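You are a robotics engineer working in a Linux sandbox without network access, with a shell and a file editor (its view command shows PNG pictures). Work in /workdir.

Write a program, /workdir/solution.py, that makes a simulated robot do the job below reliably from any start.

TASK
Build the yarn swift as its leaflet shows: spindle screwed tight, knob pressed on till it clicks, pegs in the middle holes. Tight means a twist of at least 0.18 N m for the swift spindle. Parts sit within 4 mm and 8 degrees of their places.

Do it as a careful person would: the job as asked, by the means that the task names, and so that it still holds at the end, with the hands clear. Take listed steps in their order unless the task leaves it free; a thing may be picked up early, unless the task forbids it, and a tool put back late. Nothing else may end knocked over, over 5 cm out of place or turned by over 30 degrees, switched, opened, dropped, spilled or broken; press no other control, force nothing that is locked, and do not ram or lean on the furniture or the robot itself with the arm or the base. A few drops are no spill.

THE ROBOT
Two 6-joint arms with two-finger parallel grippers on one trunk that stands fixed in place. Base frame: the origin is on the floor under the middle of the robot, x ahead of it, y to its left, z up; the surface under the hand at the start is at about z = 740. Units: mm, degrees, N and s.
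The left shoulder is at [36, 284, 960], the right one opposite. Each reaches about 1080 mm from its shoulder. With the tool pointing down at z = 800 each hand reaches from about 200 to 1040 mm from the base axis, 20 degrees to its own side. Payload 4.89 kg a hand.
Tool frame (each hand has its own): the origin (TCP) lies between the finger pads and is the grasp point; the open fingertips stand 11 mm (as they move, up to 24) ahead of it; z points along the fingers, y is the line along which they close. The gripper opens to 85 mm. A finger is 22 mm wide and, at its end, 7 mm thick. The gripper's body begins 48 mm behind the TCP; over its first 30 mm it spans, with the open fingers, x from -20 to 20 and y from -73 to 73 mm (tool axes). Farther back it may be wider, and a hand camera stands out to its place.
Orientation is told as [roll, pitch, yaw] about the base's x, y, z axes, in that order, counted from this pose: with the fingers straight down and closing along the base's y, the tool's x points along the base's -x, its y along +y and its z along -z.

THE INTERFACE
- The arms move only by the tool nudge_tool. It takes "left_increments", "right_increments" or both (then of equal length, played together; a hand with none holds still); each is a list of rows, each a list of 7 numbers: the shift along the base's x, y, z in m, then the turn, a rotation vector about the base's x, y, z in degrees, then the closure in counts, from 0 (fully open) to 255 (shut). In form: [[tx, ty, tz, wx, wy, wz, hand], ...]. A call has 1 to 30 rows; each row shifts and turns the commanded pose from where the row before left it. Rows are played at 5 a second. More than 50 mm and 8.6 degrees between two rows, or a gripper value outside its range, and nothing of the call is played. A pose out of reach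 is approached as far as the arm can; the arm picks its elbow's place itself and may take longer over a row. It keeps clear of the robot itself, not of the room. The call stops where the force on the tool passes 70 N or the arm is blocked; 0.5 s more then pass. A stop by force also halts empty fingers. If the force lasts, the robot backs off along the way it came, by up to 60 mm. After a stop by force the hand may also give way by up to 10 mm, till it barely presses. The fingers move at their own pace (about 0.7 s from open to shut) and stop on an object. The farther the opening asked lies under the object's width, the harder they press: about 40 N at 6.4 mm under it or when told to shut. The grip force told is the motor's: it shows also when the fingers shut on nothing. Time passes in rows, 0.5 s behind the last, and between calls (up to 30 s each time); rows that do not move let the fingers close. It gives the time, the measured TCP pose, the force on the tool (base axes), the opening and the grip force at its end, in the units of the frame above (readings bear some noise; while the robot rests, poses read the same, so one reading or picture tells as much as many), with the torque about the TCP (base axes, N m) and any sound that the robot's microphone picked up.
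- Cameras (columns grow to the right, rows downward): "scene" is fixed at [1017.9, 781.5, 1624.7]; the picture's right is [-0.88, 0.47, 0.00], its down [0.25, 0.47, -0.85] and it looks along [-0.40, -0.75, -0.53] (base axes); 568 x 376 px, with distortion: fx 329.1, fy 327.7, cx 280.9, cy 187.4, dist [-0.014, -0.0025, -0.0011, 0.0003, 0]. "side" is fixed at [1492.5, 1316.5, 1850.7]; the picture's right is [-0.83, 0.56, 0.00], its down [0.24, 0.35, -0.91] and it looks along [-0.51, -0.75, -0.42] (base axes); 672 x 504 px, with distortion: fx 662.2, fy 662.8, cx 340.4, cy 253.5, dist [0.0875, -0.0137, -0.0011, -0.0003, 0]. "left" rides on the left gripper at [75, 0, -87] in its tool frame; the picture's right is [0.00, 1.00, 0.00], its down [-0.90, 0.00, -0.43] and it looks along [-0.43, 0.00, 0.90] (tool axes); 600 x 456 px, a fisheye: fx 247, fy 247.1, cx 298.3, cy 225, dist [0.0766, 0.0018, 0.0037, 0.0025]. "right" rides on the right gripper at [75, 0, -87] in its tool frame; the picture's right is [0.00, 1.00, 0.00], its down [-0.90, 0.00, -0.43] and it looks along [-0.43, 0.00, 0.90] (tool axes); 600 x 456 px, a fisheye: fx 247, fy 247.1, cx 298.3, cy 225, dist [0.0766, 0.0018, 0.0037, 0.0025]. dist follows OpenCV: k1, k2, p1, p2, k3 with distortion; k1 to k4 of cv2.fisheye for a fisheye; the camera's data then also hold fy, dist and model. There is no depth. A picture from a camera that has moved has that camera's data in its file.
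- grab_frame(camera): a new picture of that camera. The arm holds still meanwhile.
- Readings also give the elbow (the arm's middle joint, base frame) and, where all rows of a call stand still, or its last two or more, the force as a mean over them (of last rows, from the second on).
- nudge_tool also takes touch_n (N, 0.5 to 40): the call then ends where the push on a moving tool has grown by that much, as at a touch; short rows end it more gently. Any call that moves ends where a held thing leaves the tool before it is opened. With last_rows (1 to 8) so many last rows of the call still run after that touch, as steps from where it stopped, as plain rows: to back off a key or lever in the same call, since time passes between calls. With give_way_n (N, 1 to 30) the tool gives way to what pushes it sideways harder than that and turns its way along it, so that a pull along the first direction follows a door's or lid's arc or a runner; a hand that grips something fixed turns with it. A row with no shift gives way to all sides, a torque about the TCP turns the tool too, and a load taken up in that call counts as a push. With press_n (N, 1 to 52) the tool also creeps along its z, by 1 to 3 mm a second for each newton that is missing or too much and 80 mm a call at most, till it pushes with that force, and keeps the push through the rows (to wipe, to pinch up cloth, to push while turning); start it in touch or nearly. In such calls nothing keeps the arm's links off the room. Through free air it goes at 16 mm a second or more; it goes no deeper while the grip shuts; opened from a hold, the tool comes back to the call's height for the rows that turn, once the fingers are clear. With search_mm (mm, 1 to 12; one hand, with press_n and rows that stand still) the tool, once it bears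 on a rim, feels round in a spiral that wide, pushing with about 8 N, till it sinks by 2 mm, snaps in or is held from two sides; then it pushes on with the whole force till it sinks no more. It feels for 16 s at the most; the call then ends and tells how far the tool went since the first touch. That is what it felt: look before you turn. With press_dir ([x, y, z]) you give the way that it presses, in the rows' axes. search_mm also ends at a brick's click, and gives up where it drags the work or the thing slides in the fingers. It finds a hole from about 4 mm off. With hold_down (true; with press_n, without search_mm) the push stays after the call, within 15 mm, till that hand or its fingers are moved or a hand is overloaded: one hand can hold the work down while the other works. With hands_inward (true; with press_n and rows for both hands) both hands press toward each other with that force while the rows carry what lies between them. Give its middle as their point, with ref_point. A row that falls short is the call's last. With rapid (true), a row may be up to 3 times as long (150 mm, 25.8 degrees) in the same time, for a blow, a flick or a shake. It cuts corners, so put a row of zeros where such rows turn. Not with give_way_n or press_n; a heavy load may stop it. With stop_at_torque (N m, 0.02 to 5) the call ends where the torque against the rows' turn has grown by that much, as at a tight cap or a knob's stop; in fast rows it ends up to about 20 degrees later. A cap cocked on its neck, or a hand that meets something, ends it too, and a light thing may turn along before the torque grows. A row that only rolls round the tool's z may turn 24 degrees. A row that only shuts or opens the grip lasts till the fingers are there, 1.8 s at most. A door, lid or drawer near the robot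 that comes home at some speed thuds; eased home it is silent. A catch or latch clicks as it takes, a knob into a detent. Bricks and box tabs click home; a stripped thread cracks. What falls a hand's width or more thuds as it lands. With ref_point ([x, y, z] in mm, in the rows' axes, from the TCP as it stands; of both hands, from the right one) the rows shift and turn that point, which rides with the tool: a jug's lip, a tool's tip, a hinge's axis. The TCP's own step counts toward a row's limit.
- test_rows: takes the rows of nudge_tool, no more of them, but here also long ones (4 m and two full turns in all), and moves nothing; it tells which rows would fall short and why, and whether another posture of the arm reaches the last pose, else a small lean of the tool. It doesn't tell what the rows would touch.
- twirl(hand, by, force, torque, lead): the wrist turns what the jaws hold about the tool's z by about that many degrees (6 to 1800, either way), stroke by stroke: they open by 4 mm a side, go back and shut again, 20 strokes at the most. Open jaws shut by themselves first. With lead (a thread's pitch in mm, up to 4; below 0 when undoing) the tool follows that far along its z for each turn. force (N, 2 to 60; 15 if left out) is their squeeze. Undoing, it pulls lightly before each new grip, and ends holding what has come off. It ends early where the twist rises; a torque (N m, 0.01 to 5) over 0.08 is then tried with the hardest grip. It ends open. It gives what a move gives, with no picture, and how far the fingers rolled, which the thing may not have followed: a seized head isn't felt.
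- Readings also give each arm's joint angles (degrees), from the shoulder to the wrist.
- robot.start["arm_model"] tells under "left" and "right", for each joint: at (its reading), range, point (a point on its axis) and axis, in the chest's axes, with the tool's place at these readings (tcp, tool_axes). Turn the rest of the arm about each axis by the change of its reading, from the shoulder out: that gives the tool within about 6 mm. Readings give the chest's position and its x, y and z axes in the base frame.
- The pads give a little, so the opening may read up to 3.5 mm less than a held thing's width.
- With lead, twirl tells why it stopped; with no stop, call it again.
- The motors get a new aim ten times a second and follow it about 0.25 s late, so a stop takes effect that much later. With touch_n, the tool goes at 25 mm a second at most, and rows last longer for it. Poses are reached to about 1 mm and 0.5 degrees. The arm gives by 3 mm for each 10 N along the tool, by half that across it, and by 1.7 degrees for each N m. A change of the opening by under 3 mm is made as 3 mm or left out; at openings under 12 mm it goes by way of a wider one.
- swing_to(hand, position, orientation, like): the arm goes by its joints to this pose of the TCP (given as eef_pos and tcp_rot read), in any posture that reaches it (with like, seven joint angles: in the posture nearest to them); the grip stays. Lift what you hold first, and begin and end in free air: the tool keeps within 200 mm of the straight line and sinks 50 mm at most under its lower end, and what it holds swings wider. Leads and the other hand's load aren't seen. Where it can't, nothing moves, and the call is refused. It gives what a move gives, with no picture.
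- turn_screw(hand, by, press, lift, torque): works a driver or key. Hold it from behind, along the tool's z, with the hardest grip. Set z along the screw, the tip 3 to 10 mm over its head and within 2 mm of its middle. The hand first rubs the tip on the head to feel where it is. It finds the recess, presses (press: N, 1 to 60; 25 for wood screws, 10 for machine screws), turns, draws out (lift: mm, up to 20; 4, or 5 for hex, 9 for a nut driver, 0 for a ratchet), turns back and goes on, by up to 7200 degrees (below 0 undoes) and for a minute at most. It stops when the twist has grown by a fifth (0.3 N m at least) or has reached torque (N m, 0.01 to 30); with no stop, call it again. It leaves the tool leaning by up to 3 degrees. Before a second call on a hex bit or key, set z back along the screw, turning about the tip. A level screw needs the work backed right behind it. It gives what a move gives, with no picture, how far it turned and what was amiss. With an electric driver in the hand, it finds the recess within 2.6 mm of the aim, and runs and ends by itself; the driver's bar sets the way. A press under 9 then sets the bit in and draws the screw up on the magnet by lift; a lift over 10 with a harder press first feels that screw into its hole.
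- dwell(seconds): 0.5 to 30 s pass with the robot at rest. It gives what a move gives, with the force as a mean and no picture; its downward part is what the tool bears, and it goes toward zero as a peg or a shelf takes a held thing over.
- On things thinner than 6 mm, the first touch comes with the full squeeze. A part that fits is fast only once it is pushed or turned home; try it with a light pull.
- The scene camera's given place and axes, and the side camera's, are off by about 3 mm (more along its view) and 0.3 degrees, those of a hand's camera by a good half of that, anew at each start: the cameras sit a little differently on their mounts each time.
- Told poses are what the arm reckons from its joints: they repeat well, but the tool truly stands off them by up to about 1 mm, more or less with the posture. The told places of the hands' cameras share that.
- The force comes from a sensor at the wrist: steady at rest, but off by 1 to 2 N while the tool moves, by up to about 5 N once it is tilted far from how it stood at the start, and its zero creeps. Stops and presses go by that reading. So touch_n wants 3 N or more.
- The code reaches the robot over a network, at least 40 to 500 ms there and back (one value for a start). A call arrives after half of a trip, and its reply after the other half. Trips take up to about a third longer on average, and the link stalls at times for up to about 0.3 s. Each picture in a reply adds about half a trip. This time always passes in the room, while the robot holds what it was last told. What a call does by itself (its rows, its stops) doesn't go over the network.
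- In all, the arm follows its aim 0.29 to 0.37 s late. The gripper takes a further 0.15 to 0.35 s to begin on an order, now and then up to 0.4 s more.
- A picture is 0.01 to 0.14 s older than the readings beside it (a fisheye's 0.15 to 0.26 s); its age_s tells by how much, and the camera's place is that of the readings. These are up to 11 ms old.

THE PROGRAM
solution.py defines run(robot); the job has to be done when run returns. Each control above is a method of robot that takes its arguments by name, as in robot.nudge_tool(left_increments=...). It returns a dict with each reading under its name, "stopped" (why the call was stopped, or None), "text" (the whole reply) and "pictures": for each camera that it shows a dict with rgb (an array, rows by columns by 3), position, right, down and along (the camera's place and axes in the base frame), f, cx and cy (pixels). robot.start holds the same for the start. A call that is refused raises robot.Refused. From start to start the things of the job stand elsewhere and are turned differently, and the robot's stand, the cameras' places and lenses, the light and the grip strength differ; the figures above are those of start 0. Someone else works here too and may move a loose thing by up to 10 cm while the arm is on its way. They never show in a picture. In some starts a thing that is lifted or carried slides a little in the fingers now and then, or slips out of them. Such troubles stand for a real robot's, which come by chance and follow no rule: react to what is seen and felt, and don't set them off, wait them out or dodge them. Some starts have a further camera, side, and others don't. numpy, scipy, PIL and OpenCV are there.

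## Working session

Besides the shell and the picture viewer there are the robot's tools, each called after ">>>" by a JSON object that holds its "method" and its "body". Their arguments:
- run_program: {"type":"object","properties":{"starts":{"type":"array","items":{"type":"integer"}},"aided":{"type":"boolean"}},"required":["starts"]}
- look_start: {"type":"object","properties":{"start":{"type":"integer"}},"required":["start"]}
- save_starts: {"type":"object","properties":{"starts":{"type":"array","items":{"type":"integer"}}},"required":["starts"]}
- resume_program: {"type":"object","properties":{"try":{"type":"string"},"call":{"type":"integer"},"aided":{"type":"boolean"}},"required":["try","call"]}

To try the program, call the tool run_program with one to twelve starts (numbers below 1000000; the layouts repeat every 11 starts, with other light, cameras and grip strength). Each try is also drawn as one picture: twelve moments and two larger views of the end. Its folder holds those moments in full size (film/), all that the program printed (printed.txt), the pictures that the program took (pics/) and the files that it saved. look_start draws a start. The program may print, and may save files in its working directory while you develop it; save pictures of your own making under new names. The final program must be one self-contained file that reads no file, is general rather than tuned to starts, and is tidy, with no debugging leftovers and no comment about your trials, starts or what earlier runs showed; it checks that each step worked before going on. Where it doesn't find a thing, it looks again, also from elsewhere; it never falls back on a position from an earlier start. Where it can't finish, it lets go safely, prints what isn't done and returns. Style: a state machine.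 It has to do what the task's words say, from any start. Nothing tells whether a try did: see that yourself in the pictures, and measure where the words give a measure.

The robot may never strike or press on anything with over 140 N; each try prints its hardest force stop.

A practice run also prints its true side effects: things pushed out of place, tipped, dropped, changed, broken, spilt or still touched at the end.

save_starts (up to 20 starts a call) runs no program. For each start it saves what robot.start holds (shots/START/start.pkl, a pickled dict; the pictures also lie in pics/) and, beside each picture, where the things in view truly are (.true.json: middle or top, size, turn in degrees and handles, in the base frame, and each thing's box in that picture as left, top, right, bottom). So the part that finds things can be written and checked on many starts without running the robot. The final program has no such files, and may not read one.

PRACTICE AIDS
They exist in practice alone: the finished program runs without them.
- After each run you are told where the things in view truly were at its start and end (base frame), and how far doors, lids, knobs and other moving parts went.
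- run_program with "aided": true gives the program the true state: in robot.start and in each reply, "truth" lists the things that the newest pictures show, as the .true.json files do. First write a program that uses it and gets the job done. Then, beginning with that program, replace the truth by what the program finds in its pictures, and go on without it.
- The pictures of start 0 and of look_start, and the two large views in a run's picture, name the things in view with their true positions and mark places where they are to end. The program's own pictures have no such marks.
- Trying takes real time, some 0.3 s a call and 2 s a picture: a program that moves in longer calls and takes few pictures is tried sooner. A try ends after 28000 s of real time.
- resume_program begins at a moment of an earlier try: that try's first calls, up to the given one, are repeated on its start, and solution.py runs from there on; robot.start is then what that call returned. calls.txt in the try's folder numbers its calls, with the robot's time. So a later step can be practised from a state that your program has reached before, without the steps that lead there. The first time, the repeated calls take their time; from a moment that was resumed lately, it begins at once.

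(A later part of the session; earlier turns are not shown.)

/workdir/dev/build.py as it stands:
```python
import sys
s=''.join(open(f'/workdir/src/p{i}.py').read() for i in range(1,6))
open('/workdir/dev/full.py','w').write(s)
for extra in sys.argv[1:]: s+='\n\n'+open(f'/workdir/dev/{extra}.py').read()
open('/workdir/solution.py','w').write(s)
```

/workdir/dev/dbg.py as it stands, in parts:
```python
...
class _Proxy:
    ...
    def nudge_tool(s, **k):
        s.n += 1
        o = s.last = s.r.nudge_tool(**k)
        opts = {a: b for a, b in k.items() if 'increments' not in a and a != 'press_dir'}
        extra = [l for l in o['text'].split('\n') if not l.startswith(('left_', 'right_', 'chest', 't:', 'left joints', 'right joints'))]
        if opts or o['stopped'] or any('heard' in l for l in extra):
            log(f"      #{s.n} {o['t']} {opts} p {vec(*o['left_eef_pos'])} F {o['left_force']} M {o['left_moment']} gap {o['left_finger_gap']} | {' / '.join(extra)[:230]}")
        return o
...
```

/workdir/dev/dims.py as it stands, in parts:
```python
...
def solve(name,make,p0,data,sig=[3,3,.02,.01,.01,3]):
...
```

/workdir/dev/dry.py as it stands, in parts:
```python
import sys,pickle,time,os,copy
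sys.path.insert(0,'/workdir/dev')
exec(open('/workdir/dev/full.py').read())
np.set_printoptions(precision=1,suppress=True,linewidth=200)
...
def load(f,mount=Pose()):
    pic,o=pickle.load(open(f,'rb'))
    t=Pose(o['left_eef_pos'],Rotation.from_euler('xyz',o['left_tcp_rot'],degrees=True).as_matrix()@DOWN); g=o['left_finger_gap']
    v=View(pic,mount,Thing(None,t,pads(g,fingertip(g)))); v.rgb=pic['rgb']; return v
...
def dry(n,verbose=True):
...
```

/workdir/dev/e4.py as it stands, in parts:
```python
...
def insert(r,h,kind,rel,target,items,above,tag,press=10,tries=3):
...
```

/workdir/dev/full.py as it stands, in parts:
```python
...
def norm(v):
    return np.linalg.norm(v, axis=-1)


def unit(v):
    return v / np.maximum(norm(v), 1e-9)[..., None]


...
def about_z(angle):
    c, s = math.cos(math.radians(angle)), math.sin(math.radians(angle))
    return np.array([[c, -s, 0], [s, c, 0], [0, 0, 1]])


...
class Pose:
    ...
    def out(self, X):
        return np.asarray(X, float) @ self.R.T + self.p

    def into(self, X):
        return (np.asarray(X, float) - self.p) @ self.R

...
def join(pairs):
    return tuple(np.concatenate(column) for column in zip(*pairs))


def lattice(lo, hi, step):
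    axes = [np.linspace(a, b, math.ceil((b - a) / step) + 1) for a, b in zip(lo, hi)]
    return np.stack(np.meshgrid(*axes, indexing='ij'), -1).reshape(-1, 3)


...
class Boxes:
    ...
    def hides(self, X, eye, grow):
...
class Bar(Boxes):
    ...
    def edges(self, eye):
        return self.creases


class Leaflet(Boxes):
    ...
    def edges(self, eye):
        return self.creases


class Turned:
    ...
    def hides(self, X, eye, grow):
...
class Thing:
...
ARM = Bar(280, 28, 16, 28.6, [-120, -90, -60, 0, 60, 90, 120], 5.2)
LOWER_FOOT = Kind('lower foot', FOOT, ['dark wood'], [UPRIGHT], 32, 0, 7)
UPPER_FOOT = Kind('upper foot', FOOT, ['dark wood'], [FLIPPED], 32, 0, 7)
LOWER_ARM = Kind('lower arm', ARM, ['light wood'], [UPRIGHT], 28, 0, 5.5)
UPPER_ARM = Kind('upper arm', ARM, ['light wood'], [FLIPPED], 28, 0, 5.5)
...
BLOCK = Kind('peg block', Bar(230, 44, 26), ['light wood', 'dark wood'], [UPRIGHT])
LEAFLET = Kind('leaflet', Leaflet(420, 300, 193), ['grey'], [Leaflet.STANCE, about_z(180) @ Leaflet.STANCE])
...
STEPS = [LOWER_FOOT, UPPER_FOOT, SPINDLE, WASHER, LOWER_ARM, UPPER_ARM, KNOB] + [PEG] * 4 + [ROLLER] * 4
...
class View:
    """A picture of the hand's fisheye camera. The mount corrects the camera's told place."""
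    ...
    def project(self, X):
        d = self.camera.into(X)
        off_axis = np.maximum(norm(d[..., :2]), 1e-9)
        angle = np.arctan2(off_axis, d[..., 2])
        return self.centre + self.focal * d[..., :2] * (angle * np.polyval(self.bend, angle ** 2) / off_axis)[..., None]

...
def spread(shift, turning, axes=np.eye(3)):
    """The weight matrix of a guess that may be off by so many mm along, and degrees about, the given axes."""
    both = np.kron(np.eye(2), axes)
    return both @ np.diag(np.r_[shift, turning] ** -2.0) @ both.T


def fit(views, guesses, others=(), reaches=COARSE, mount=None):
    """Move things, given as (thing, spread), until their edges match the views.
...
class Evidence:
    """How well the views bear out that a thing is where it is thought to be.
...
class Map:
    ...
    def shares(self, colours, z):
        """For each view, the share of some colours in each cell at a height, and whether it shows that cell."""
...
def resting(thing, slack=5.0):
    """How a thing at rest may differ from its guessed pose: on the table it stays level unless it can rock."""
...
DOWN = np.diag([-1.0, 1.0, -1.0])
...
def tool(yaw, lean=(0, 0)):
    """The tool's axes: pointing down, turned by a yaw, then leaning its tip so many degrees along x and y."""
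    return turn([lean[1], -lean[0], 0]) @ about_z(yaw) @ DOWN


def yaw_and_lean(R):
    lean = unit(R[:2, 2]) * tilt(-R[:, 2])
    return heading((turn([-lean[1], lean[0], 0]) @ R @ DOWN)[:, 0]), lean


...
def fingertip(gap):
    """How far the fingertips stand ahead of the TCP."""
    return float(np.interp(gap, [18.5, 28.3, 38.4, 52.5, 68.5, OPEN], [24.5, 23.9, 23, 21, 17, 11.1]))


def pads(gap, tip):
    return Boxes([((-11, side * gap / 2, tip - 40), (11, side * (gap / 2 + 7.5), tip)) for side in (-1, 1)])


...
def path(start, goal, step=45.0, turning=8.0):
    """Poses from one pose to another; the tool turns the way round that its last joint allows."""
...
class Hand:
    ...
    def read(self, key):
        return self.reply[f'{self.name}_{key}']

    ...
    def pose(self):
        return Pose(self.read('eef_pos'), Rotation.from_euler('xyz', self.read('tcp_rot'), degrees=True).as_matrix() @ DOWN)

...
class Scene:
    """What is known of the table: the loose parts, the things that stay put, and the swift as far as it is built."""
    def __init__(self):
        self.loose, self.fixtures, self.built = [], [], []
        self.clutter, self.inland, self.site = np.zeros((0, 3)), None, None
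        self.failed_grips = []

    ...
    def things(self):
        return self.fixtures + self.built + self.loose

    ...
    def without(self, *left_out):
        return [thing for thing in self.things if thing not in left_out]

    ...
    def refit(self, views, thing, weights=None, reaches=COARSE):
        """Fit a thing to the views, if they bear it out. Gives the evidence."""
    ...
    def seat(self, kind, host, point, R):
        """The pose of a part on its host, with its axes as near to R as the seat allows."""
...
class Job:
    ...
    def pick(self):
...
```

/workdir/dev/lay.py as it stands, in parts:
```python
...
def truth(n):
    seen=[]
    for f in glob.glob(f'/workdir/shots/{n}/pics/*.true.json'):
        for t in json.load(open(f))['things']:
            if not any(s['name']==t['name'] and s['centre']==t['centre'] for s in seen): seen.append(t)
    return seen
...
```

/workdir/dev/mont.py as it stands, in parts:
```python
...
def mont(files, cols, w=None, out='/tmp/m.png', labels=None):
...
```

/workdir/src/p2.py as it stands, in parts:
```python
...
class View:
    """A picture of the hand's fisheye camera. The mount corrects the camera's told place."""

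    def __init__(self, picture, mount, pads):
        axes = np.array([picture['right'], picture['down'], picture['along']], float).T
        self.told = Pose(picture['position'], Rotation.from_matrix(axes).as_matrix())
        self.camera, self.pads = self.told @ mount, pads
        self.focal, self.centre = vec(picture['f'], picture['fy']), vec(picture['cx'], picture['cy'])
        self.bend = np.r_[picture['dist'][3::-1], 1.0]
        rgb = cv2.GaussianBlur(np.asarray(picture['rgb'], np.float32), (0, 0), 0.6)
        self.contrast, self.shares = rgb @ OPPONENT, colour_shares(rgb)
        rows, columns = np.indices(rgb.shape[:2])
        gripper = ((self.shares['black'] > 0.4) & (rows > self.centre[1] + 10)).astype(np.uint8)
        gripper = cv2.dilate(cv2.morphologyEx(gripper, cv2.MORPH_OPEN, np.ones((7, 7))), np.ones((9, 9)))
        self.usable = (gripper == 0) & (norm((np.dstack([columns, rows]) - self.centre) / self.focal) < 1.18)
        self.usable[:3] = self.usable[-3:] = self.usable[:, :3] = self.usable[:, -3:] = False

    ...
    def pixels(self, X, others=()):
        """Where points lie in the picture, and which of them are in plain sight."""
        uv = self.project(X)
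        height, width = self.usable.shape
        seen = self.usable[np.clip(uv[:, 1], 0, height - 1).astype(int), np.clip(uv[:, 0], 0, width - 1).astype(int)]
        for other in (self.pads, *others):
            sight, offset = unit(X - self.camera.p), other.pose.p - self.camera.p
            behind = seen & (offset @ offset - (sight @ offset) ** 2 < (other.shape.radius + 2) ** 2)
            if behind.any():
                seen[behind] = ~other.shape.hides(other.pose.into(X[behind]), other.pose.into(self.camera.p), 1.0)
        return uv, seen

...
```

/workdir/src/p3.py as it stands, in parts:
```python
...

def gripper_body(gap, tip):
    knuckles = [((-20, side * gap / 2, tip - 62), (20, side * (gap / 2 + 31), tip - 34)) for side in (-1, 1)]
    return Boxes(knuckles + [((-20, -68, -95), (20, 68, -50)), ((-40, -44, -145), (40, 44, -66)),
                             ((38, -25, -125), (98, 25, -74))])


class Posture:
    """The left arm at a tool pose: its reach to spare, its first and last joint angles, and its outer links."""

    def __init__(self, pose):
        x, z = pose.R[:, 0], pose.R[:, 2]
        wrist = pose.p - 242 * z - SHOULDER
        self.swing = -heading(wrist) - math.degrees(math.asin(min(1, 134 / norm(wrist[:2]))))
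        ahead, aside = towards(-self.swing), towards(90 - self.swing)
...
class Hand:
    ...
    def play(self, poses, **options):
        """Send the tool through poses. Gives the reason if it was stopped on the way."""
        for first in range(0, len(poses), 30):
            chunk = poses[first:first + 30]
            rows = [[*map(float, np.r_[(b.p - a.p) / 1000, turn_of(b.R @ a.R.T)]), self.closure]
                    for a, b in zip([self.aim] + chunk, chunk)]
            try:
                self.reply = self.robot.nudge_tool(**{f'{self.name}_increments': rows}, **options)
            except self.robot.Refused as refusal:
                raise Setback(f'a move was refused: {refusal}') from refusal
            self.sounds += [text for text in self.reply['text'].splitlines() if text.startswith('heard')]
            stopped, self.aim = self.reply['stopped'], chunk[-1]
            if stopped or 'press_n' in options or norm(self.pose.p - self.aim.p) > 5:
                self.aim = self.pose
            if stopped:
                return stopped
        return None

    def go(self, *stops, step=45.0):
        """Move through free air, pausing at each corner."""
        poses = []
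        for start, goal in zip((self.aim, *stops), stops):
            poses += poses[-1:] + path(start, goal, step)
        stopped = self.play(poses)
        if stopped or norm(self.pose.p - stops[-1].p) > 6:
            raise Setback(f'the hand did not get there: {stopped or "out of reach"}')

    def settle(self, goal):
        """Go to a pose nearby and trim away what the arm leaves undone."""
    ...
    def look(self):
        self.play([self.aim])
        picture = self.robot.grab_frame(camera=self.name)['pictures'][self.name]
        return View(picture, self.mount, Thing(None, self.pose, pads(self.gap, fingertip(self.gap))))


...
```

```bash
cd /workdir && ls runs/019_start0/pics | head -8; ls runs/019_start0/pics | wc -l; cat > dev/rv.py <<'EOF'
import sys,pickle,time,os,glob
sys.path.insert(0,'/workdir/dev'); import mont
exec(open('/workdir/dev/full.py').read())
np.set_printoptions(precision=1,suppress=True,linewidth=200)
KINDS={k.name:k for k in set(STEPS)|{BLOCK,LEAFLET}}
_C={}
def snaps(run):
    if run not in _C: _C[run]={s['n']:s for s in pickle.load(open(f'/workdir/runs/{run}/snaps.pkl','rb'))}
    return _C[run]
def view_of(run,n,mount=None):
    s=snaps(run)[n]; pic=dict(s['pic'])
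    f=[f for f in (f'/workdir/runs/{run}/pics/{n:03d}_left.png',f'/workdir/runs/{run}/v{n:04d}.png') if os.path.exists(f)][0]
    pic['rgb']=cv2.imread(f)[:,:,::-1].copy(); o=s['reply']; g=o['left_finger_gap']
    t=Pose(o['left_eef_pos'],Rotation.from_euler('xyz',o['left_tcp_rot'],degrees=True).as_matrix()@DOWN)
    v=View(pic,mount or Pose(*s['job']['mount']),Thing(None,t,pads(g,fingertip(g)))); v.rgb=pic['rgb']; v.tool=t; return v
def scene_at(run,n,held=True):
    s=snaps(run)[n]; j=s['job']; sc=Scene()
    sc.loose,sc.built,sc.fixtures=[[Thing(KINDS[k],Pose(p,R)) for k,p,R in j[key]] for key in('loose','built','fixtures')]
    sc.clutter=j['clutter']; sc.site=j['site'] and Pose(*j['site']); sc.part=None if j['part'] is None else sc.things[j['part']]; sc.held=j['held'] and Pose(*j['held'])
    if sc.held and held:
        o=s['reply']; sc.part.pose=Pose(o['left_eef_pos'],Rotation.from_euler('xyz',o['left_tcp_rot'],degrees=True).as_matrix()@DOWN)@sc.held
    return sc
def draw(view, things, scale=2, others=(), gain=1.3):
    im = cv2.resize(np.clip(np.asarray(view.rgb)[:, :, ::-1] * gain, 0, 255).astype(np.uint8), None, fx=scale, fy=scale, interpolation=cv2.INTER_CUBIC)
    for t in things:
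        X,g,off,st=view.edges(t,[o for o in list(things)+list(others) if o is not t],2)
        if len(X):
          for u,ok in zip(view.project(X),(np.abs(off)<1.1)&(st>.15)): cv2.circle(im, tuple(int(round(a)) for a in ((u + .5) * scale - .5) * 16), 14, (0, 255, 255) if ok else (255,0,255), -1, cv2.LINE_AA, 4)
    return im
def crop(view,things,scale=3,half=(110,70),others=(),gain=1.3):
    u=view.project(things[0].pose.p); im=draw(view,things,scale,others,gain)
    return cv2.getRectSubPix(im,(2*half[0]*scale,2*half[1]*scale),tuple(float(a) for a in u*scale))
PAL=dict(table=(60,160,60),blue=(255,0,0),red=(0,0,255),grey=(230,230,230),brass=(0,255,255),black=(40,40,40)); PAL['light wood']=(120,190,240); PAL['dark wood']=(30,60,130)
def labels(v):
    im=sum(v.shares[k][...,None]*np.array(c) for k,c in PAL.items())+(1-sum(v.shares.values()))[...,None]*np.array((255,0,255))
    im[~v.usable]*=.4
    return im.astype(np.uint8)
def ev(e): return {k:round(float(v),2) for k,v in vars(e).items()}
EOF
cat > /tmp/a.py <<'EOF'
exec(open('/workdir/dev/rv.py').read())
run='019_start0'; print([(n,s['state']) for n,s in snaps(run).items()][:25])
ims=[]
for n in (75,78):
    v=view_of(run,n); sc=scene_at(run,n); ims.append(draw(v,[sc.part],2,sc.things,1.6))
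mont.mont(ims,2,None)
EOF
OMP_NUM_THREADS=1 python3 /tmp/a.py
```

```text
000_left.json
000_left.png
000_right.json
000_right.png
000_scene.json
000_scene.png
000_side.json
000_side.png
258
[(6, 'survey'), (9, 'survey'), (12, 'survey'), (15, 'survey'), (18, 'survey'), (21, 'survey'), (24, 'calibrate'), (27, 'calibrate'), (31, 'calibrate'), (34, 'examine'), (38, 'pick'), (45, 'pick'), (48, 'align'), (51, 'align'), (57, 'release'), (61, 'examine'), (65, 'pick'), (75, 'pick'), (78, 'align'), (81, 'align'), (88, 'release'), (92, 'survey'), (95, 'survey'), (98, 'survey'), (101, 'survey')]Traceback (most recent call last):
  File "/tmp/a.py", line 5, in <module>
    v=view_of(run,n); sc=scene_at(run,n); ims.append(draw(v,[sc.part],2,sc.things,1.6))
  File "<string>", line 12, in view_of
IndexError: list index out of range
```

```bash
cd /workdir && ls runs/019_start0/pics | grep left.png | head -24 | tr '\n' ' '; head -12 runs/019_start0/calls.txt | cut -c1-150
```

```text
000_left.png 007_left.png 010_left.png 014_left.png 017_left.png 021_left.png 025_left.png 029_left.png 033_left.png 038_left.png 042_left.png 047_left.png 055_left.png 059_left.png 062_left.png 070_left.png 075_left.png 080_left.png 092_left.png 095_left.png 099_left.png 107_left.png 112_left.png 115_left.png 1 1.4 s nudge_tool
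2 2.4 s nudge_tool
3 4.9 s nudge_tool
4 6.8 s nudge_tool
5 7.7 s nudge_tool
6 7.9 s grab_frame
7 10.2 s nudge_tool
8 11.2 s nudge_tool
9 11.4 s grab_frame
10 13.6 s nudge_tool
11 14.6 s nudge_tool
12 14.8 s grab_frame
```

```bash
cd /workdir && python3 - <<'EOF'
s=open('dev/rv.py').read()
s=s.replace("""    f=[f for f in (f'/workdir/runs/{run}/pics/{n:03d}_left.png',f'/workdir/runs/{run}/v{n:04d}.png') if os.path.exists(f)][0]
""","""    f=sorted(glob.glob(f'/workdir/runs/{run}/pics/*_left.png'),key=lambda f:int(os.path.basename(f).split('_')[0]))[1+list(snaps(run)).index(n)]
""")
open('dev/rv.py','w').write(s)
EOF
sed -i 's/; print(\[(n,s.*$//' /tmp/a.py; OMP_NUM_THREADS=1 python3 /tmp/a.py
```

```text
(no output)
```

View /tmp/m.png

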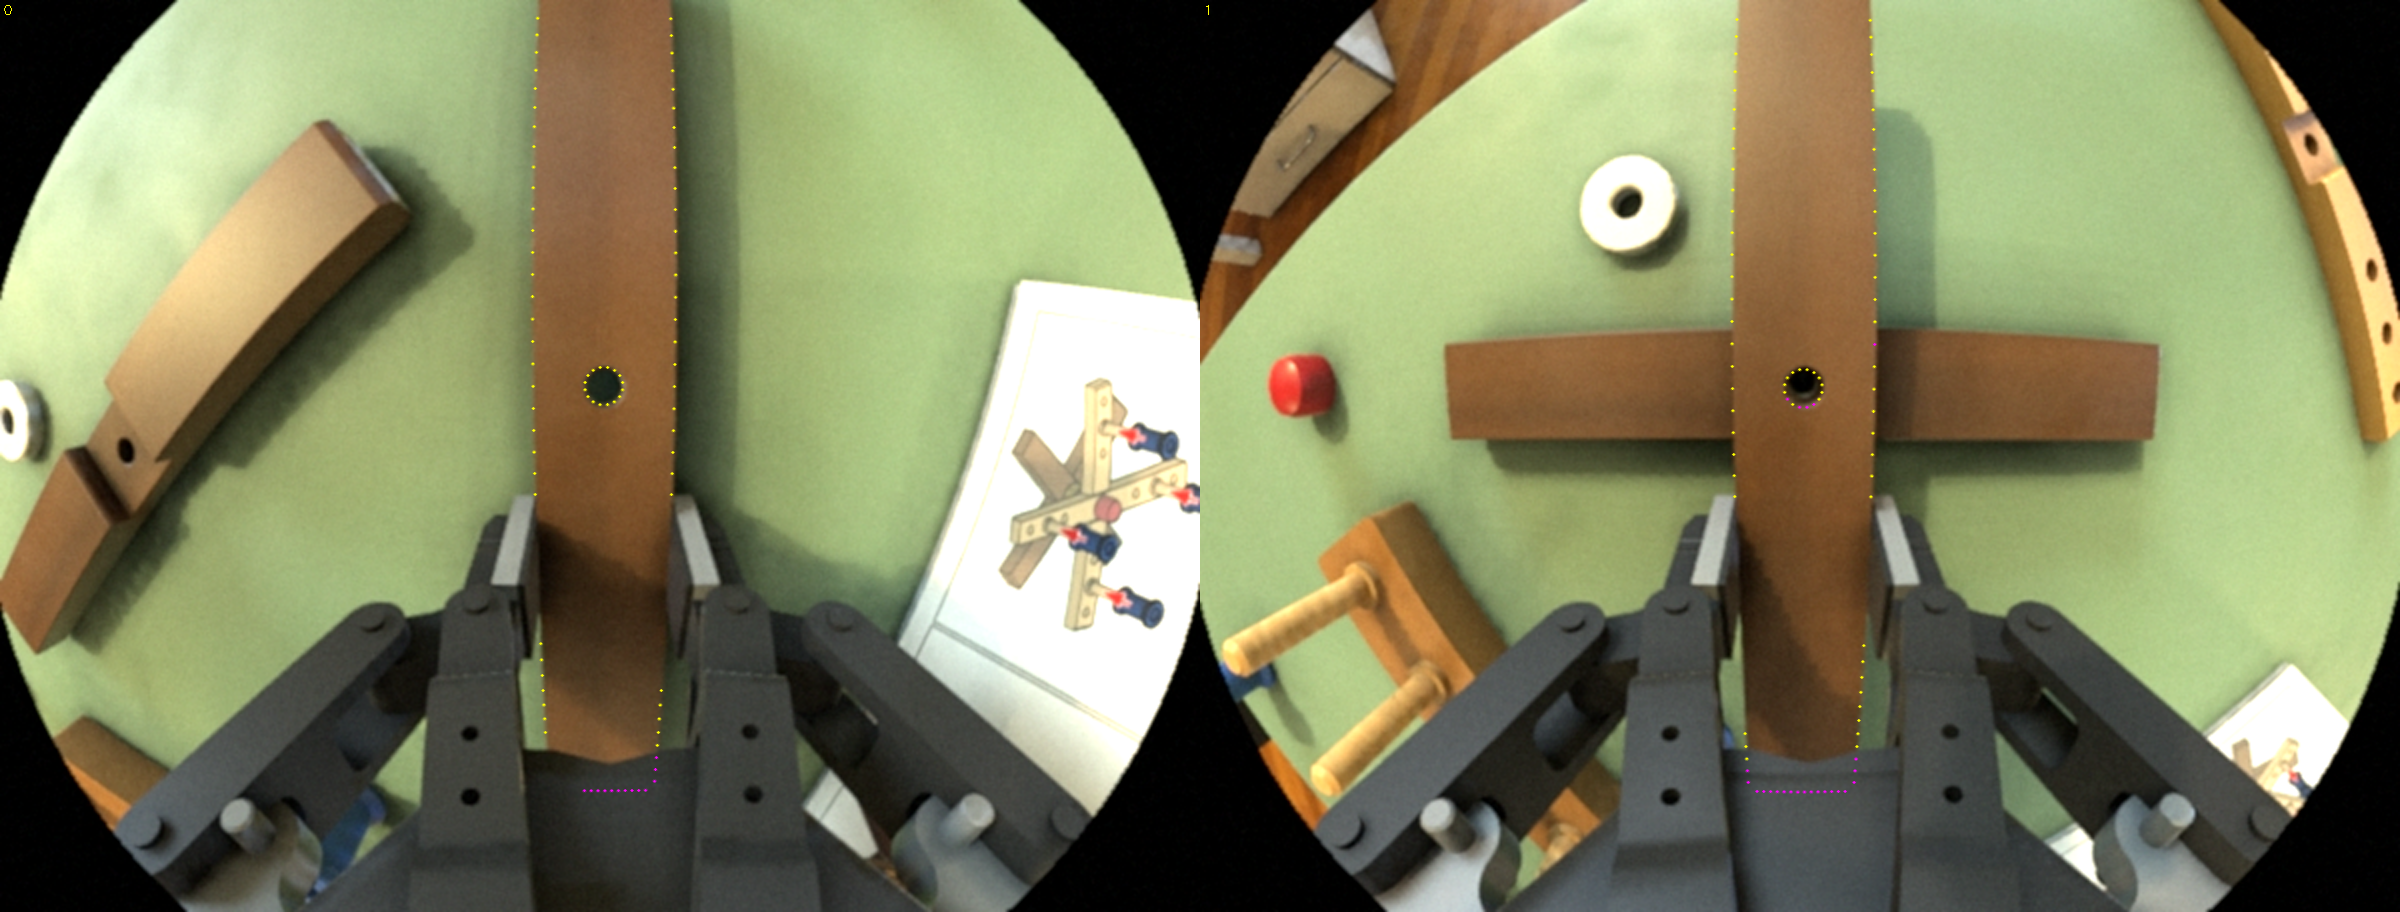

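```bash
cd /workdir && cat > /tmp/a.py <<'EOF'
exec(open('/workdir/dev/rv.py').read())
def occl(gap):
    tip=fingertip(gap)
    return Boxes([((-11,s*gap/2,tip-40),(11,s*(gap/2+7.5),tip)) for s in(-1,1)]+[((-20,s*gap/2,tip-62),(20,s*(gap/2+31),tip-34)) for s in(-1,1)]+[((-20,-68,-95),(20,68,-50)),((-40,-44,-145),(40,44,-66))])
ims=[]
S=snaps('019_start4'); pick=[]
for want in (85,45,12,0):
    pick.append(('019_start4',min(S,key=lambda n:abs(S[n]['reply']['left_finger_gap']-want))))
for run,n in pick:
    v=view_of(run,n); g=snaps(run)[n]['reply']['left_finger_gap']
    r,c=np.indices((456,600)); d=np.dstack([(c-v.centre[0])/v.focal[0],(r-v.centre[1])/v.focal[1]]); td=norm(d); th=td.copy()
    for _ in range(8): th=td/np.polyval(v.bend,th**2)
    ray=np.dstack([unit(d)*np.sin(th)[...,None],np.cos(th)]).reshape(-1,3)
    X=v.camera.out(ray*400); hid=occl(g).hides(v.tool.into(X),v.tool.into(v.camera.p),1.0).reshape(456,600)
    im=np.clip(v.rgb[:,:,::-1]*1.8,0,255).astype(np.uint8).copy()
    cs,_=cv2.findContours(hid.astype(np.uint8),cv2.RETR_LIST,cv2.CHAIN_APPROX_NONE); cv2.drawContours(im,cs,-1,(0,255,255),1); ims.append(im[180:])
mont.mont(ims,2,800)
EOF
OMP_NUM_THREADS=1 python3 /tmp/a.py
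```

```text
(no output)
```

View /tmp/m.png

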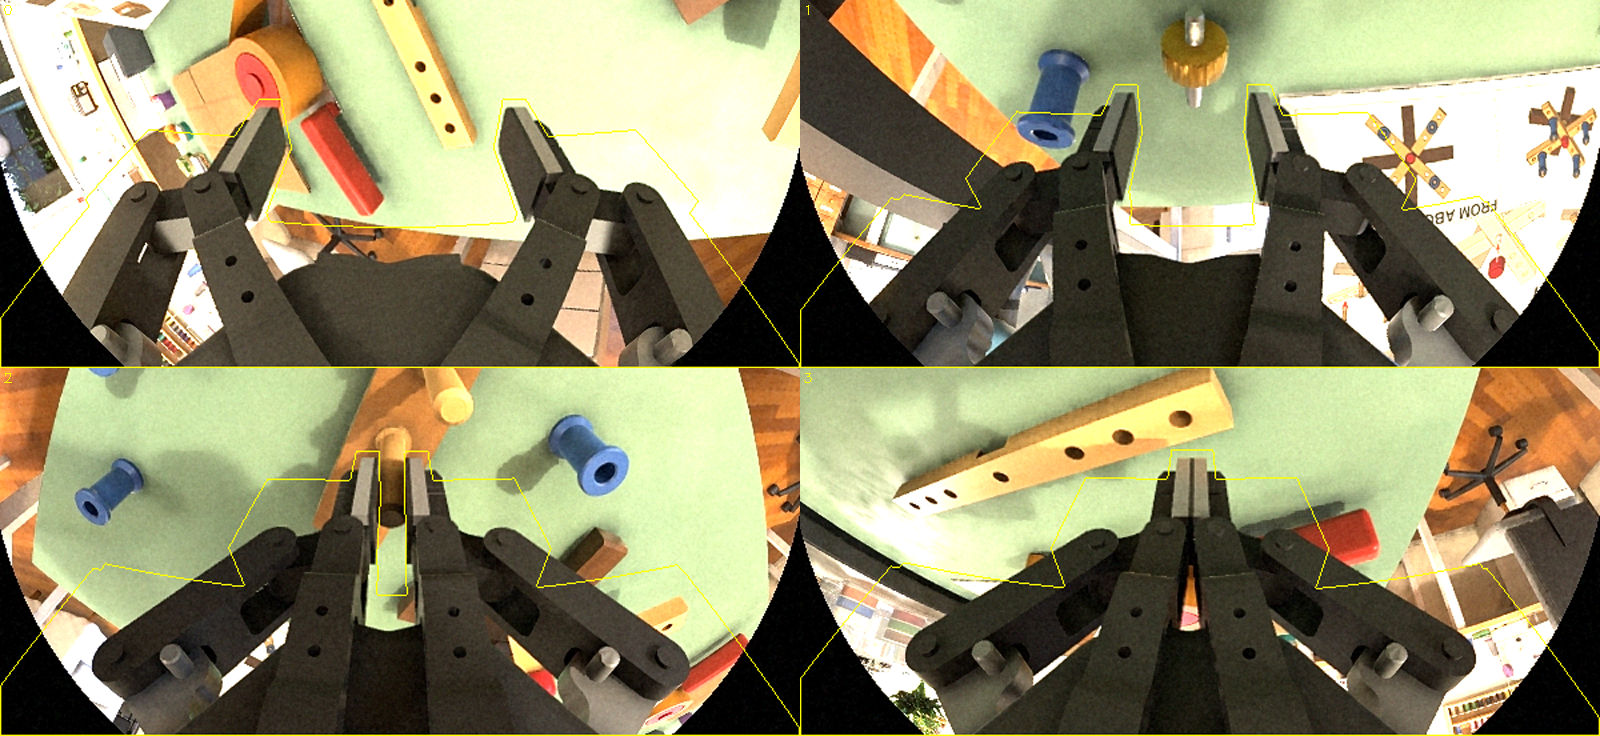

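```bash
cd /workdir && python3 - <<'EOF'
s=open('src/p2.py').read()
s=s.replace('''    """A picture of the hand's fisheye camera. The mount corrects the camera's told place."""

    def __init__(self, picture, mount, pads):''','''    """A picture of the hand's fisheye camera. The mount corrects its told place; the blinds are the gripper's parts."""

    def __init__(self, picture, mount, blinds):''')
s=s.replace("        self.camera, self.pads = self.told @ mount, pads\n","        self.camera = self.told @ mount\n")
old=s[s.index("        gripper = ((self.shares['black']"):s.index("        self.usable[:3] =")]
new='''        usable = (norm((np.dstack([columns, rows]) - self.centre) / self.focal) < 1.18).astype(np.uint8)
        for X in blinds:
            cv2.fillConvexPoly(usable, cv2.convexHull(np.rint(self.project(X)).astype(np.int32)), 0)
        self.usable = cv2.erode(usable, np.ones((5, 5))) > 0
'''
s=s.replace(old,new)
s=s.replace("for other in (self.pads, *others):","for other in others:")
open('src/p2.py','w').write(s)

s=open('src/p3.py').read()
s=s.replace('''def gripper_body(gap, tip):
    knuckles = [((-20, side * gap / 2, tip - 62), (20, side * (gap / 2 + 31), tip - 34)) for side in (-1, 1)]
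    return Boxes(knuckles + [((-20, -68, -95), (20, 68, -50)), ((-40, -44, -145), (40, 44, -66)),
                             ((38, -25, -125), (98, 25, -74))])
''','''def gripper_body(gap, tip):
    knuckles = [((-20, side * gap / 2, tip - 62), (20, side * (gap / 2 + 31), tip - 34)) for side in (-1, 1)]
    return Boxes(knuckles + [((-20, -68, -95), (20, 68, -50)), ((-40, -44, -145), (40, 44, -66)),
                             ((38, -25, -125), (98, 25, -74))])


def blinds(gap):
    """Clouds of points on the pads, the fingers' links and the palm, which hide things from the hand's camera."""
    near, tip = gap / 2, fingertip(gap)
    pad, palm = lattice((-11, near, tip - 40), (11, near + 7.5, tip), 12), lattice((-40, 0, -100), (40, 40, -64), 12)
    links = np.r_[lattice((-20, near, tip - 62), (20, near + 28, tip - 38), 12), lattice((-20, 20, -100), (20, 70, -66), 12)]
    return [X * (1, side, 1) for X in (pad, palm, links) for side in (-1, 1)]
''')
s=s.replace("return View(picture, self.mount, Thing(None, self.pose, pads(self.gap, fingertip(self.gap))))","return View(picture, self.mount, [self.pose.out(X) for X in blinds(self.gap)])")
s=s.replace("norm(self.pose.p - self.aim.p) > 5:","norm(self.pose.p - self.aim.p) > 1.8:")
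s=s.replace('''        stopped = self.play(poses)
        if stopped or norm(self.pose.p - stops[-1].p) > 6:
''','''        stopped = self.play(poses)
        if not stopped and norm(self.pose.p - stops[-1].p) > 4:
            stopped = self.play(path(self.aim, stops[-1], step))
        if stopped or norm(self.pose.p - stops[-1].p) > 4:
''')
open('src/p3.py','w').write(s)
for f in ('dev/rv.py','dev/dry.py'):
    s=open(f).read().replace("Thing(None,t,pads(g,fingertip(g)))","[t.out(X) for X in blinds(g)]"); open(f,'w').write(s)
EOF
python3 dev/build.py; cat > /tmp/a.py <<'EOF'
exec(open('/workdir/dev/rv.py').read())
ims=[]
S=snaps('019_start4'); pick=[]
for want in (85,45,29,0):
    pick.append(('019_start4',min(S,key=lambda n:abs(S[n]['reply']['left_finger_gap']-want))))
for run,n in pick:
    v=view_of(run,n)
    im=np.clip(v.rgb[:,:,::-1]*1.8,0,255).astype(np.uint8).copy()
    cs,_=cv2.findContours(v.usable.astype(np.uint8),cv2.RETR_LIST,cv2.CHAIN_APPROX_NONE); cv2.drawContours(im,cs,-1,(0,255,255),1); ims.append(im[200:])
mont.mont(ims,2,600)
run='019_start0'
for n in (45,75,78,81,88):
    v=view_of(run,n); sc=scene_at(run,n); print(n,ev(sc.refit([v],sc.part)),sc.part.pose.p)
EOF
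OMP_NUM_THREADS=1 python3 /tmp/a.py
```

```text
45 {'shown': 0.8, 'colour': 0.51, 'bare': 0.0, 'edges': 0.66, 'votes': 55.0, 'good': 1.0} [704.5 -38.8 749.6]
75 {'shown': 0.8, 'colour': 0.81, 'bare': 0.01, 'edges': 0.84, 'votes': 66.0, 'good': 1.0} [ 780.7 -171.6  751.6]
78 {'shown': 0.82, 'colour': 0.85, 'bare': 0.0, 'edges': 0.89, 'votes': 71.0, 'good': 1.0} [705.  -35.7 782.2]
81 {'shown': 0.8, 'colour': 0.88, 'bare': 0.0, 'edges': 0.63, 'votes': 26.0, 'good': 1.0} [705.4 -36.7 781.8]
88 {'shown': 0.88, 'colour': 0.93, 'bare': 0.0, 'edges': 0.19, 'votes': 17.0, 'good': 0.0} [705.1 -34.6 750. ]
```

View /tmp/m.png

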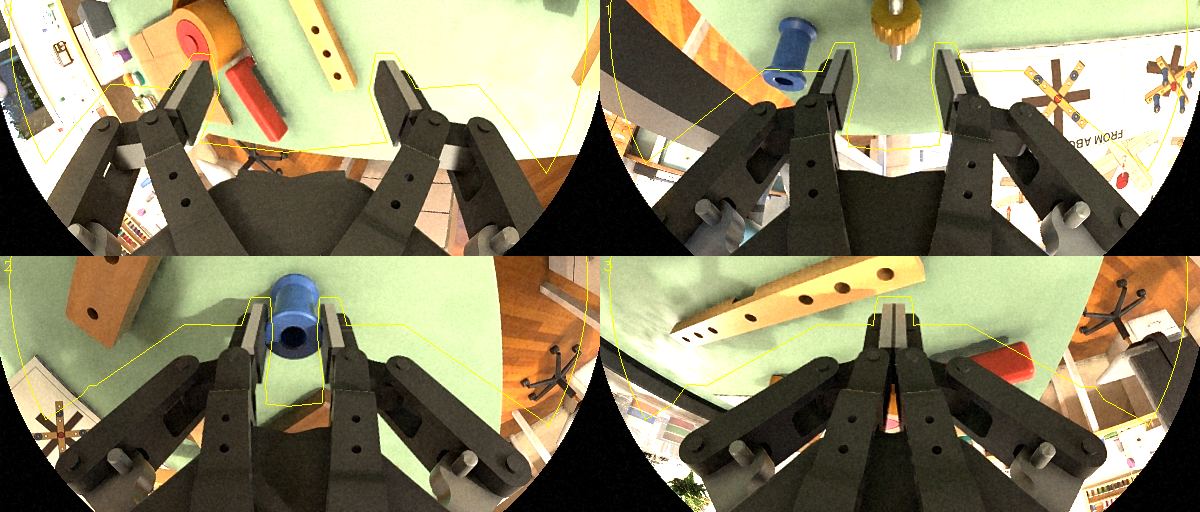

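```bash
cd /workdir && cat > /tmp/a.py <<'EOF'
exec(open('/workdir/dev/rv.py').read())
run='019_start0'; n=88
v=view_of(run,n); sc=scene_at(run,n); t=sc.part
print([(x['name'],x['centre'],x['yaw']) for x in snaps(run)[n]['truth'] if 'foot' in x['name']])
fit([v],[(t,resting(t))],sc.without(t)); print(t.pose.p,t.pose.yaw,ev(Evidence([v],t,sc.things)))
im=draw(v,[t,sc.built[0]],2,sc.things,1.6)[:700,200:1000]
t.pose=sc.seat(UPPER_FOOT,sc.built[0],(0,0,0),t.pose.R); fit([v],[(t,resting(t))],sc.without(t)); print(t.pose.p,t.pose.yaw,ev(Evidence([v],t,sc.things)))
mont.mont([im,draw(v,[t,sc.built[0]],2,sc.things,1.6)[:700,200:1000]],2,None)
EOF
OMP_NUM_THREADS=1 python3 /tmp/a.py
```

```text
[('lower swift foot', [703.0, -37.0, 750.0], 152.0), ('upper swift foot', [703.0, -37.0, 750.0], 62.0)]
[705.2 -35.4 750. ] 62.0257811685829 {'shown': 0.88, 'colour': 0.93, 'bare': 0.0, 'edges': 0.19, 'votes': 17.0, 'good': 0.0}
[704.7 -35.9 750.6] 61.491816754547145 {'shown': 0.88, 'colour': 0.94, 'bare': 0.0, 'edges': 0.9, 'votes': 125.0, 'good': 1.0}
```

View /tmp/m.png

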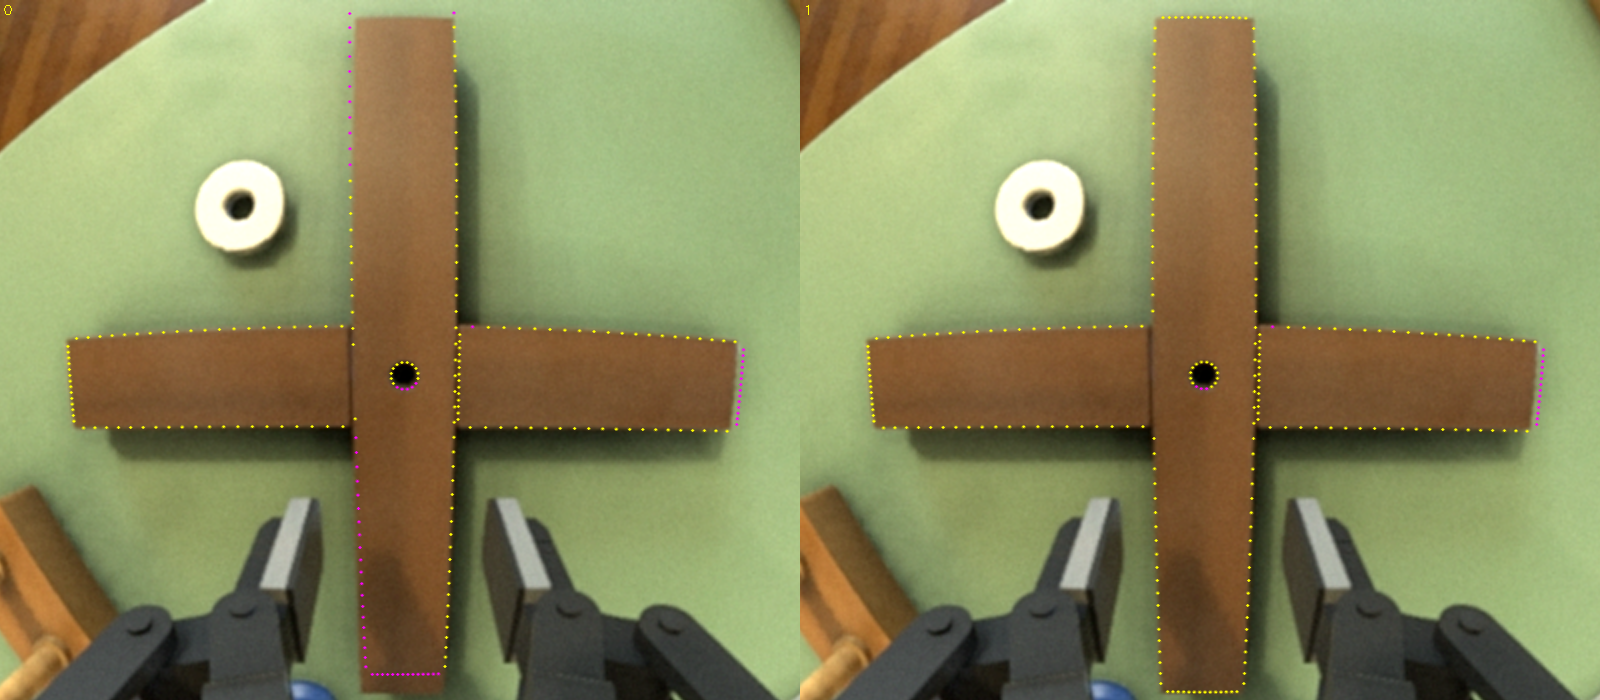

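```bash
cd /workdir && cat > /tmp/a.py <<'EOF'
exec(open('/workdir/dev/rv.py').read())
for run in ('019_start0','019_start4'):
  print(run)
  for n,s in list(snaps(run).items())[6:34]:
    if s['state'] in('look_closer',): continue
    v=view_of(run,n,Pose(*snaps(run)[34]['job']['mount'])); sc=scene_at(run,n); out=[]
    for t in sc.things:
        if t.kind in (LOWER_FOOT,UPPER_FOOT,LOWER_ARM,UPPER_ARM) and not(sc.held and t is sc.part):
            z0=740+t.shape.half[2]; t.pose=Pose([*t.pose.p[:2],z0],about_z(t.pose.yaw)@t.kind.rests[0])
            if Evidence([v],t,sc.things).shown<.8 or norm(t.pose.p-v.camera.p)>330: continue
            fit([v],[(t,spread((4,4,4),(.01,.01,3)))],sc.without(t)); e=Evidence([v],t,sc.things)
            x=[x for x in s['truth'] if _k in x['name']] if (_k:={'lower foot':'lower','upper foot':'upper'}.get(t.kind.name,'arm')) else 0
            x=min(x,key=lambda x:norm(t.pose.p-x['centre'])) if x else None
            if x and e.good: out.append(f"{t.kind.name} h {v.camera.p[2]-z0:.0f} err {t.pose.p-x['centre']} e {e.edges:.2f}")
    if out: print(n,s['state'],round(yaw_and_lean(v.tool.R)[0]),'; '.join(out))
EOF
OMP_NUM_THREADS=1 python3 /tmp/a.py | cut -c1-200; cat start0/pics/000_left.json | head -c 600
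```

```text
019_start0
24 calibrate 0 lower foot h 214 err [ 1.4  0.2 -0.9] e 0.86
27 calibrate 110 lower foot h 215 err [ 1.5  0.5 -1.5] e 0.90
31 calibrate -110 lower foot h 215 err [ 1.3 -0.3 -1.5] e 0.69; upper foot h 215 err [1.1 0.2 1.5] e 0.67
34 examine -110 lower foot h 263 err [ 1.2 -0.4 -1.9] e 0.72
38 pick -14 lower foot h 138 err [ 1.7  0.5 -0.6] e 0.83
45 pick -14 lower foot h 104 err [1.1 1.2 0.7] e 0.68
57 release -29 lower foot h 156 err [ 1.6  0.7 -0.4] e 0.97
61 examine -28 upper foot h 238 err [0.9 0.6 0.7] e 0.90
65 pick -157 lower foot h 158 err [2.5 1.3 1.7] e 0.66; upper foot h 158 err [1.8 0.6 1.8] e 0.85
75 pick -157 lower foot h 123 err [2.3 1.5 1.7] e 0.75; upper foot h 123 err [1.7 0.4 2. ] e 0.84
78 align -119 lower foot h 154 err [ 1.5  0.6 -1.6] e 0.96
81 align -120 lower foot h 151 err [ 1.5  0.4 -1.5] e 0.97
88 release -118 lower foot h 166 err [ 1.3  0.7 -1.5] e 0.97; upper foot h 166 err [1.5 0.9 1.4] e 0.87
019_start4
24 calibrate 0 lower foot h 215 err [ 0.3 -0.6 -1.8] e 0.87
27 calibrate 110 lower arm h 218 err [ 0.3 -1.9  1.3] e 0.80; upper foot h 216 err [ 1.3 -0.7  0.4] e 0.74; lower foot h 216 err [ 0.1 -0.8 -1. ] e 0.92
31 calibrate -110 lower foot h 216 err [-0.3 -0.5 -1.5] e 0.73
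34 examine -110 upper foot h 264 err [ 0.1 -0.1  0.7] e 0.88
38 pick -78 upper foot h 141 err [-0.  -0.3  0.9] e 0.96
45 pick -78 upper foot h 107 err [-0.3 -0.4  1.4] e 0.89
48 align -157 lower foot h 137 err [-0.  -1.  -1.5] e 0.97
55 release -157 lower foot h 152 err [-0.2 -0.9 -1.7] e 0.96; upper foot h 152 err [ 0.3 -1.1  1.1] e 0.96
101 align -67 upper foot h 77 err [ 0.4 -0.7  0.6] e 0.82
109 release -67 upper foot h 100 err [ 0.7 -0.5  0.8] e 0.70
114 screw 137 upper foot h 178 err [ 1.  -0.9  1.1] e 0.84
217 screw -166 lower foot h 172 err [-1.1 -1.1 -1.8] e 0.68
250 examine -29 lower arm h 239 err [-0.7 -0.9  0.6] e 0.83; upper arm h 239 err [-1.5 -0.5  1.5] e 0.99
254 pick 92 lower arm h 143 err [-0.3 -1.4  1.7] e 0.76
{"position": [538.6, 186.0, 1171.9], "right": [0.0036, 1.0, -0.0018], "down": [0.9015, -0.0025, 0.4328], "along": [0.4328, -0.0031, -0.9015], "f": 247.0, "cx": 298.3, "cy": 225.0, "fy": 247.1, "dist": [0.0766, 0.0018, 0.0037, 0.0025], "model": "fisheye", "age_s": 0.163}
```

```bash
cd /workdir && cat > /tmp/a.py <<'EOF'
exec(open('/workdir/dev/rv.py').read())
np.set_printoptions(precision=2)
for run in ('019_start0','019_start4'):
  acc={}
  for n,s in list(snaps(run).items())[6:60]:
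    if s['state'] in('look_closer','survey'): continue
    v=view_of(run,n,Pose(*snaps(run)[34]['job']['mount'])); sc=scene_at(run,n)
    for t in sc.things:
        if t.kind in (LOWER_FOOT,UPPER_FOOT,LOWER_ARM,UPPER_ARM) and not(sc.held and t is sc.part) and t.pose.p[2]<760:
            z0=740+t.shape.half[2]; t.pose=Pose([*t.pose.p[:2],z0],about_z(t.pose.yaw)@t.kind.rests[0])
            if Evidence([v],t,sc.things).shown<.7 or norm(t.pose.p-v.camera.p)>330: continue
            fit([v],[(t,spread((4,4,4),(.01,.01,3)))],sc.without(t))
            if not Evidence([v],t,sc.things).good: continue
            p0=t.pose; X,g,off,st=v.edges(t,sc.without(t),2); ok=(st>.3)&(np.abs(off)<1.3); X,g,off=X[ok],g[ok],off[ok]
            off=off+g[:,2]*(t.pose.p[2]-z0); L=(X-p0.p)@about_z(p0.yaw); gl=g@about_z(p0.yaw); h=t.shape.half
            end=np.abs(L[:,0])>h[0]-.1; side=np.abs(L[:,1])>h[1]-.1; top=L[:,2]>h[2]-.1; bot=L[:,2]<-h[2]+.1; notch=(np.abs(np.abs(L[:,0])-(16.5 if h[1]>15 else 14.3))<.05)
            A=np.c_[gl[:,0]*np.sign(L[:,0])*end*top,gl[:,1]*np.sign(L[:,1])*side*top,gl[:,2]*top,gl[:,0]*np.sign(L[:,0])*end*bot,gl[:,1]*np.sign(L[:,1])*side*bot,gl[:,0]*np.sign(L[:,0])*notch]
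            N=np.c_[gl[:,:2],gl[:,1]*L[:,0]-gl[:,0]*L[:,1]]; P=np.eye(len(N))-N@np.linalg.pinv(N)
            acc.setdefault(t.kind.name,[]).append((P@A,P@off))
  for k,l in acc.items():
    A,b=join(l); x=np.linalg.solve(A.T@A+np.eye(6)*.3,A.T@b); print(run,k,len(l),'top end, top side, top z, bottom end, bottom side, notch',x,'rms',round(float(np.std(b)),2),round(float(np.std(b-A@x)),2))
EOF
OMP_NUM_THREADS=1 python3 /tmp/a.py | cut -c1-200; python3 -c "
import sys; sys.path.insert(0,'dev'); import lay
print({t['name']:t['size'] for t in lay.truth(0)})"
```

```text
019_start0 lower foot 12 top end, top side, top z, bottom end, bottom side, notch [ 0.05  0.13 -1.11  0.92 -0.16  0.42] rms 0.67 0.52
019_start0 upper foot 6 top end, top side, top z, bottom end, bottom side, notch [ 1.32  0.33 -0.68  0.   -0.95  0.44] rms 0.56 0.28
019_start0 lower arm 2 top end, top side, top z, bottom end, bottom side, notch [-1.2   0.45  0.6   0.   -0.14  0.  ] rms 0.44 0.39
019_start4 lower foot 8 top end, top side, top z, bottom end, bottom side, notch [-0.73  0.1  -0.73  0.   -0.16  0.14] rms 0.64 0.35
019_start4 lower arm 7 top end, top side, top z, bottom end, bottom side, notch [-1.18  0.15  0.76  0.   -0.45  0.11] rms 0.47 0.37
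019_start4 upper foot 11 top end, top side, top z, bottom end, bottom side, notch [ 0.38  0.12  0.45 -0.79 -0.66  0.47] rms 0.48 0.31
019_start4 upper arm 6 top end, top side, top z, bottom end, bottom side, notch [ 0.09  0.08  1.44 -0.92 -0.77  0.45] rms 0.52 0.26
{'lower swift foot': [240.0, 32.0, 20.0], 'upper swift foot': [240.0, 32.0, 20.0], 'bearing washer': [32.0, 30.0, 8.0], 'swift arm': [280.0, 28.0, 16.0], 'swift peg': [18.0, 18.0, 75.0], 'yarn roller': [30.0, 30.0, 45.0], 'swift spindle': [30.0, 29.0, 67.0], 'swift knob': [26.0, 25.0, 20.0], 'yarn swift leaflet': [420.0, 193.0, 265.0]}
```

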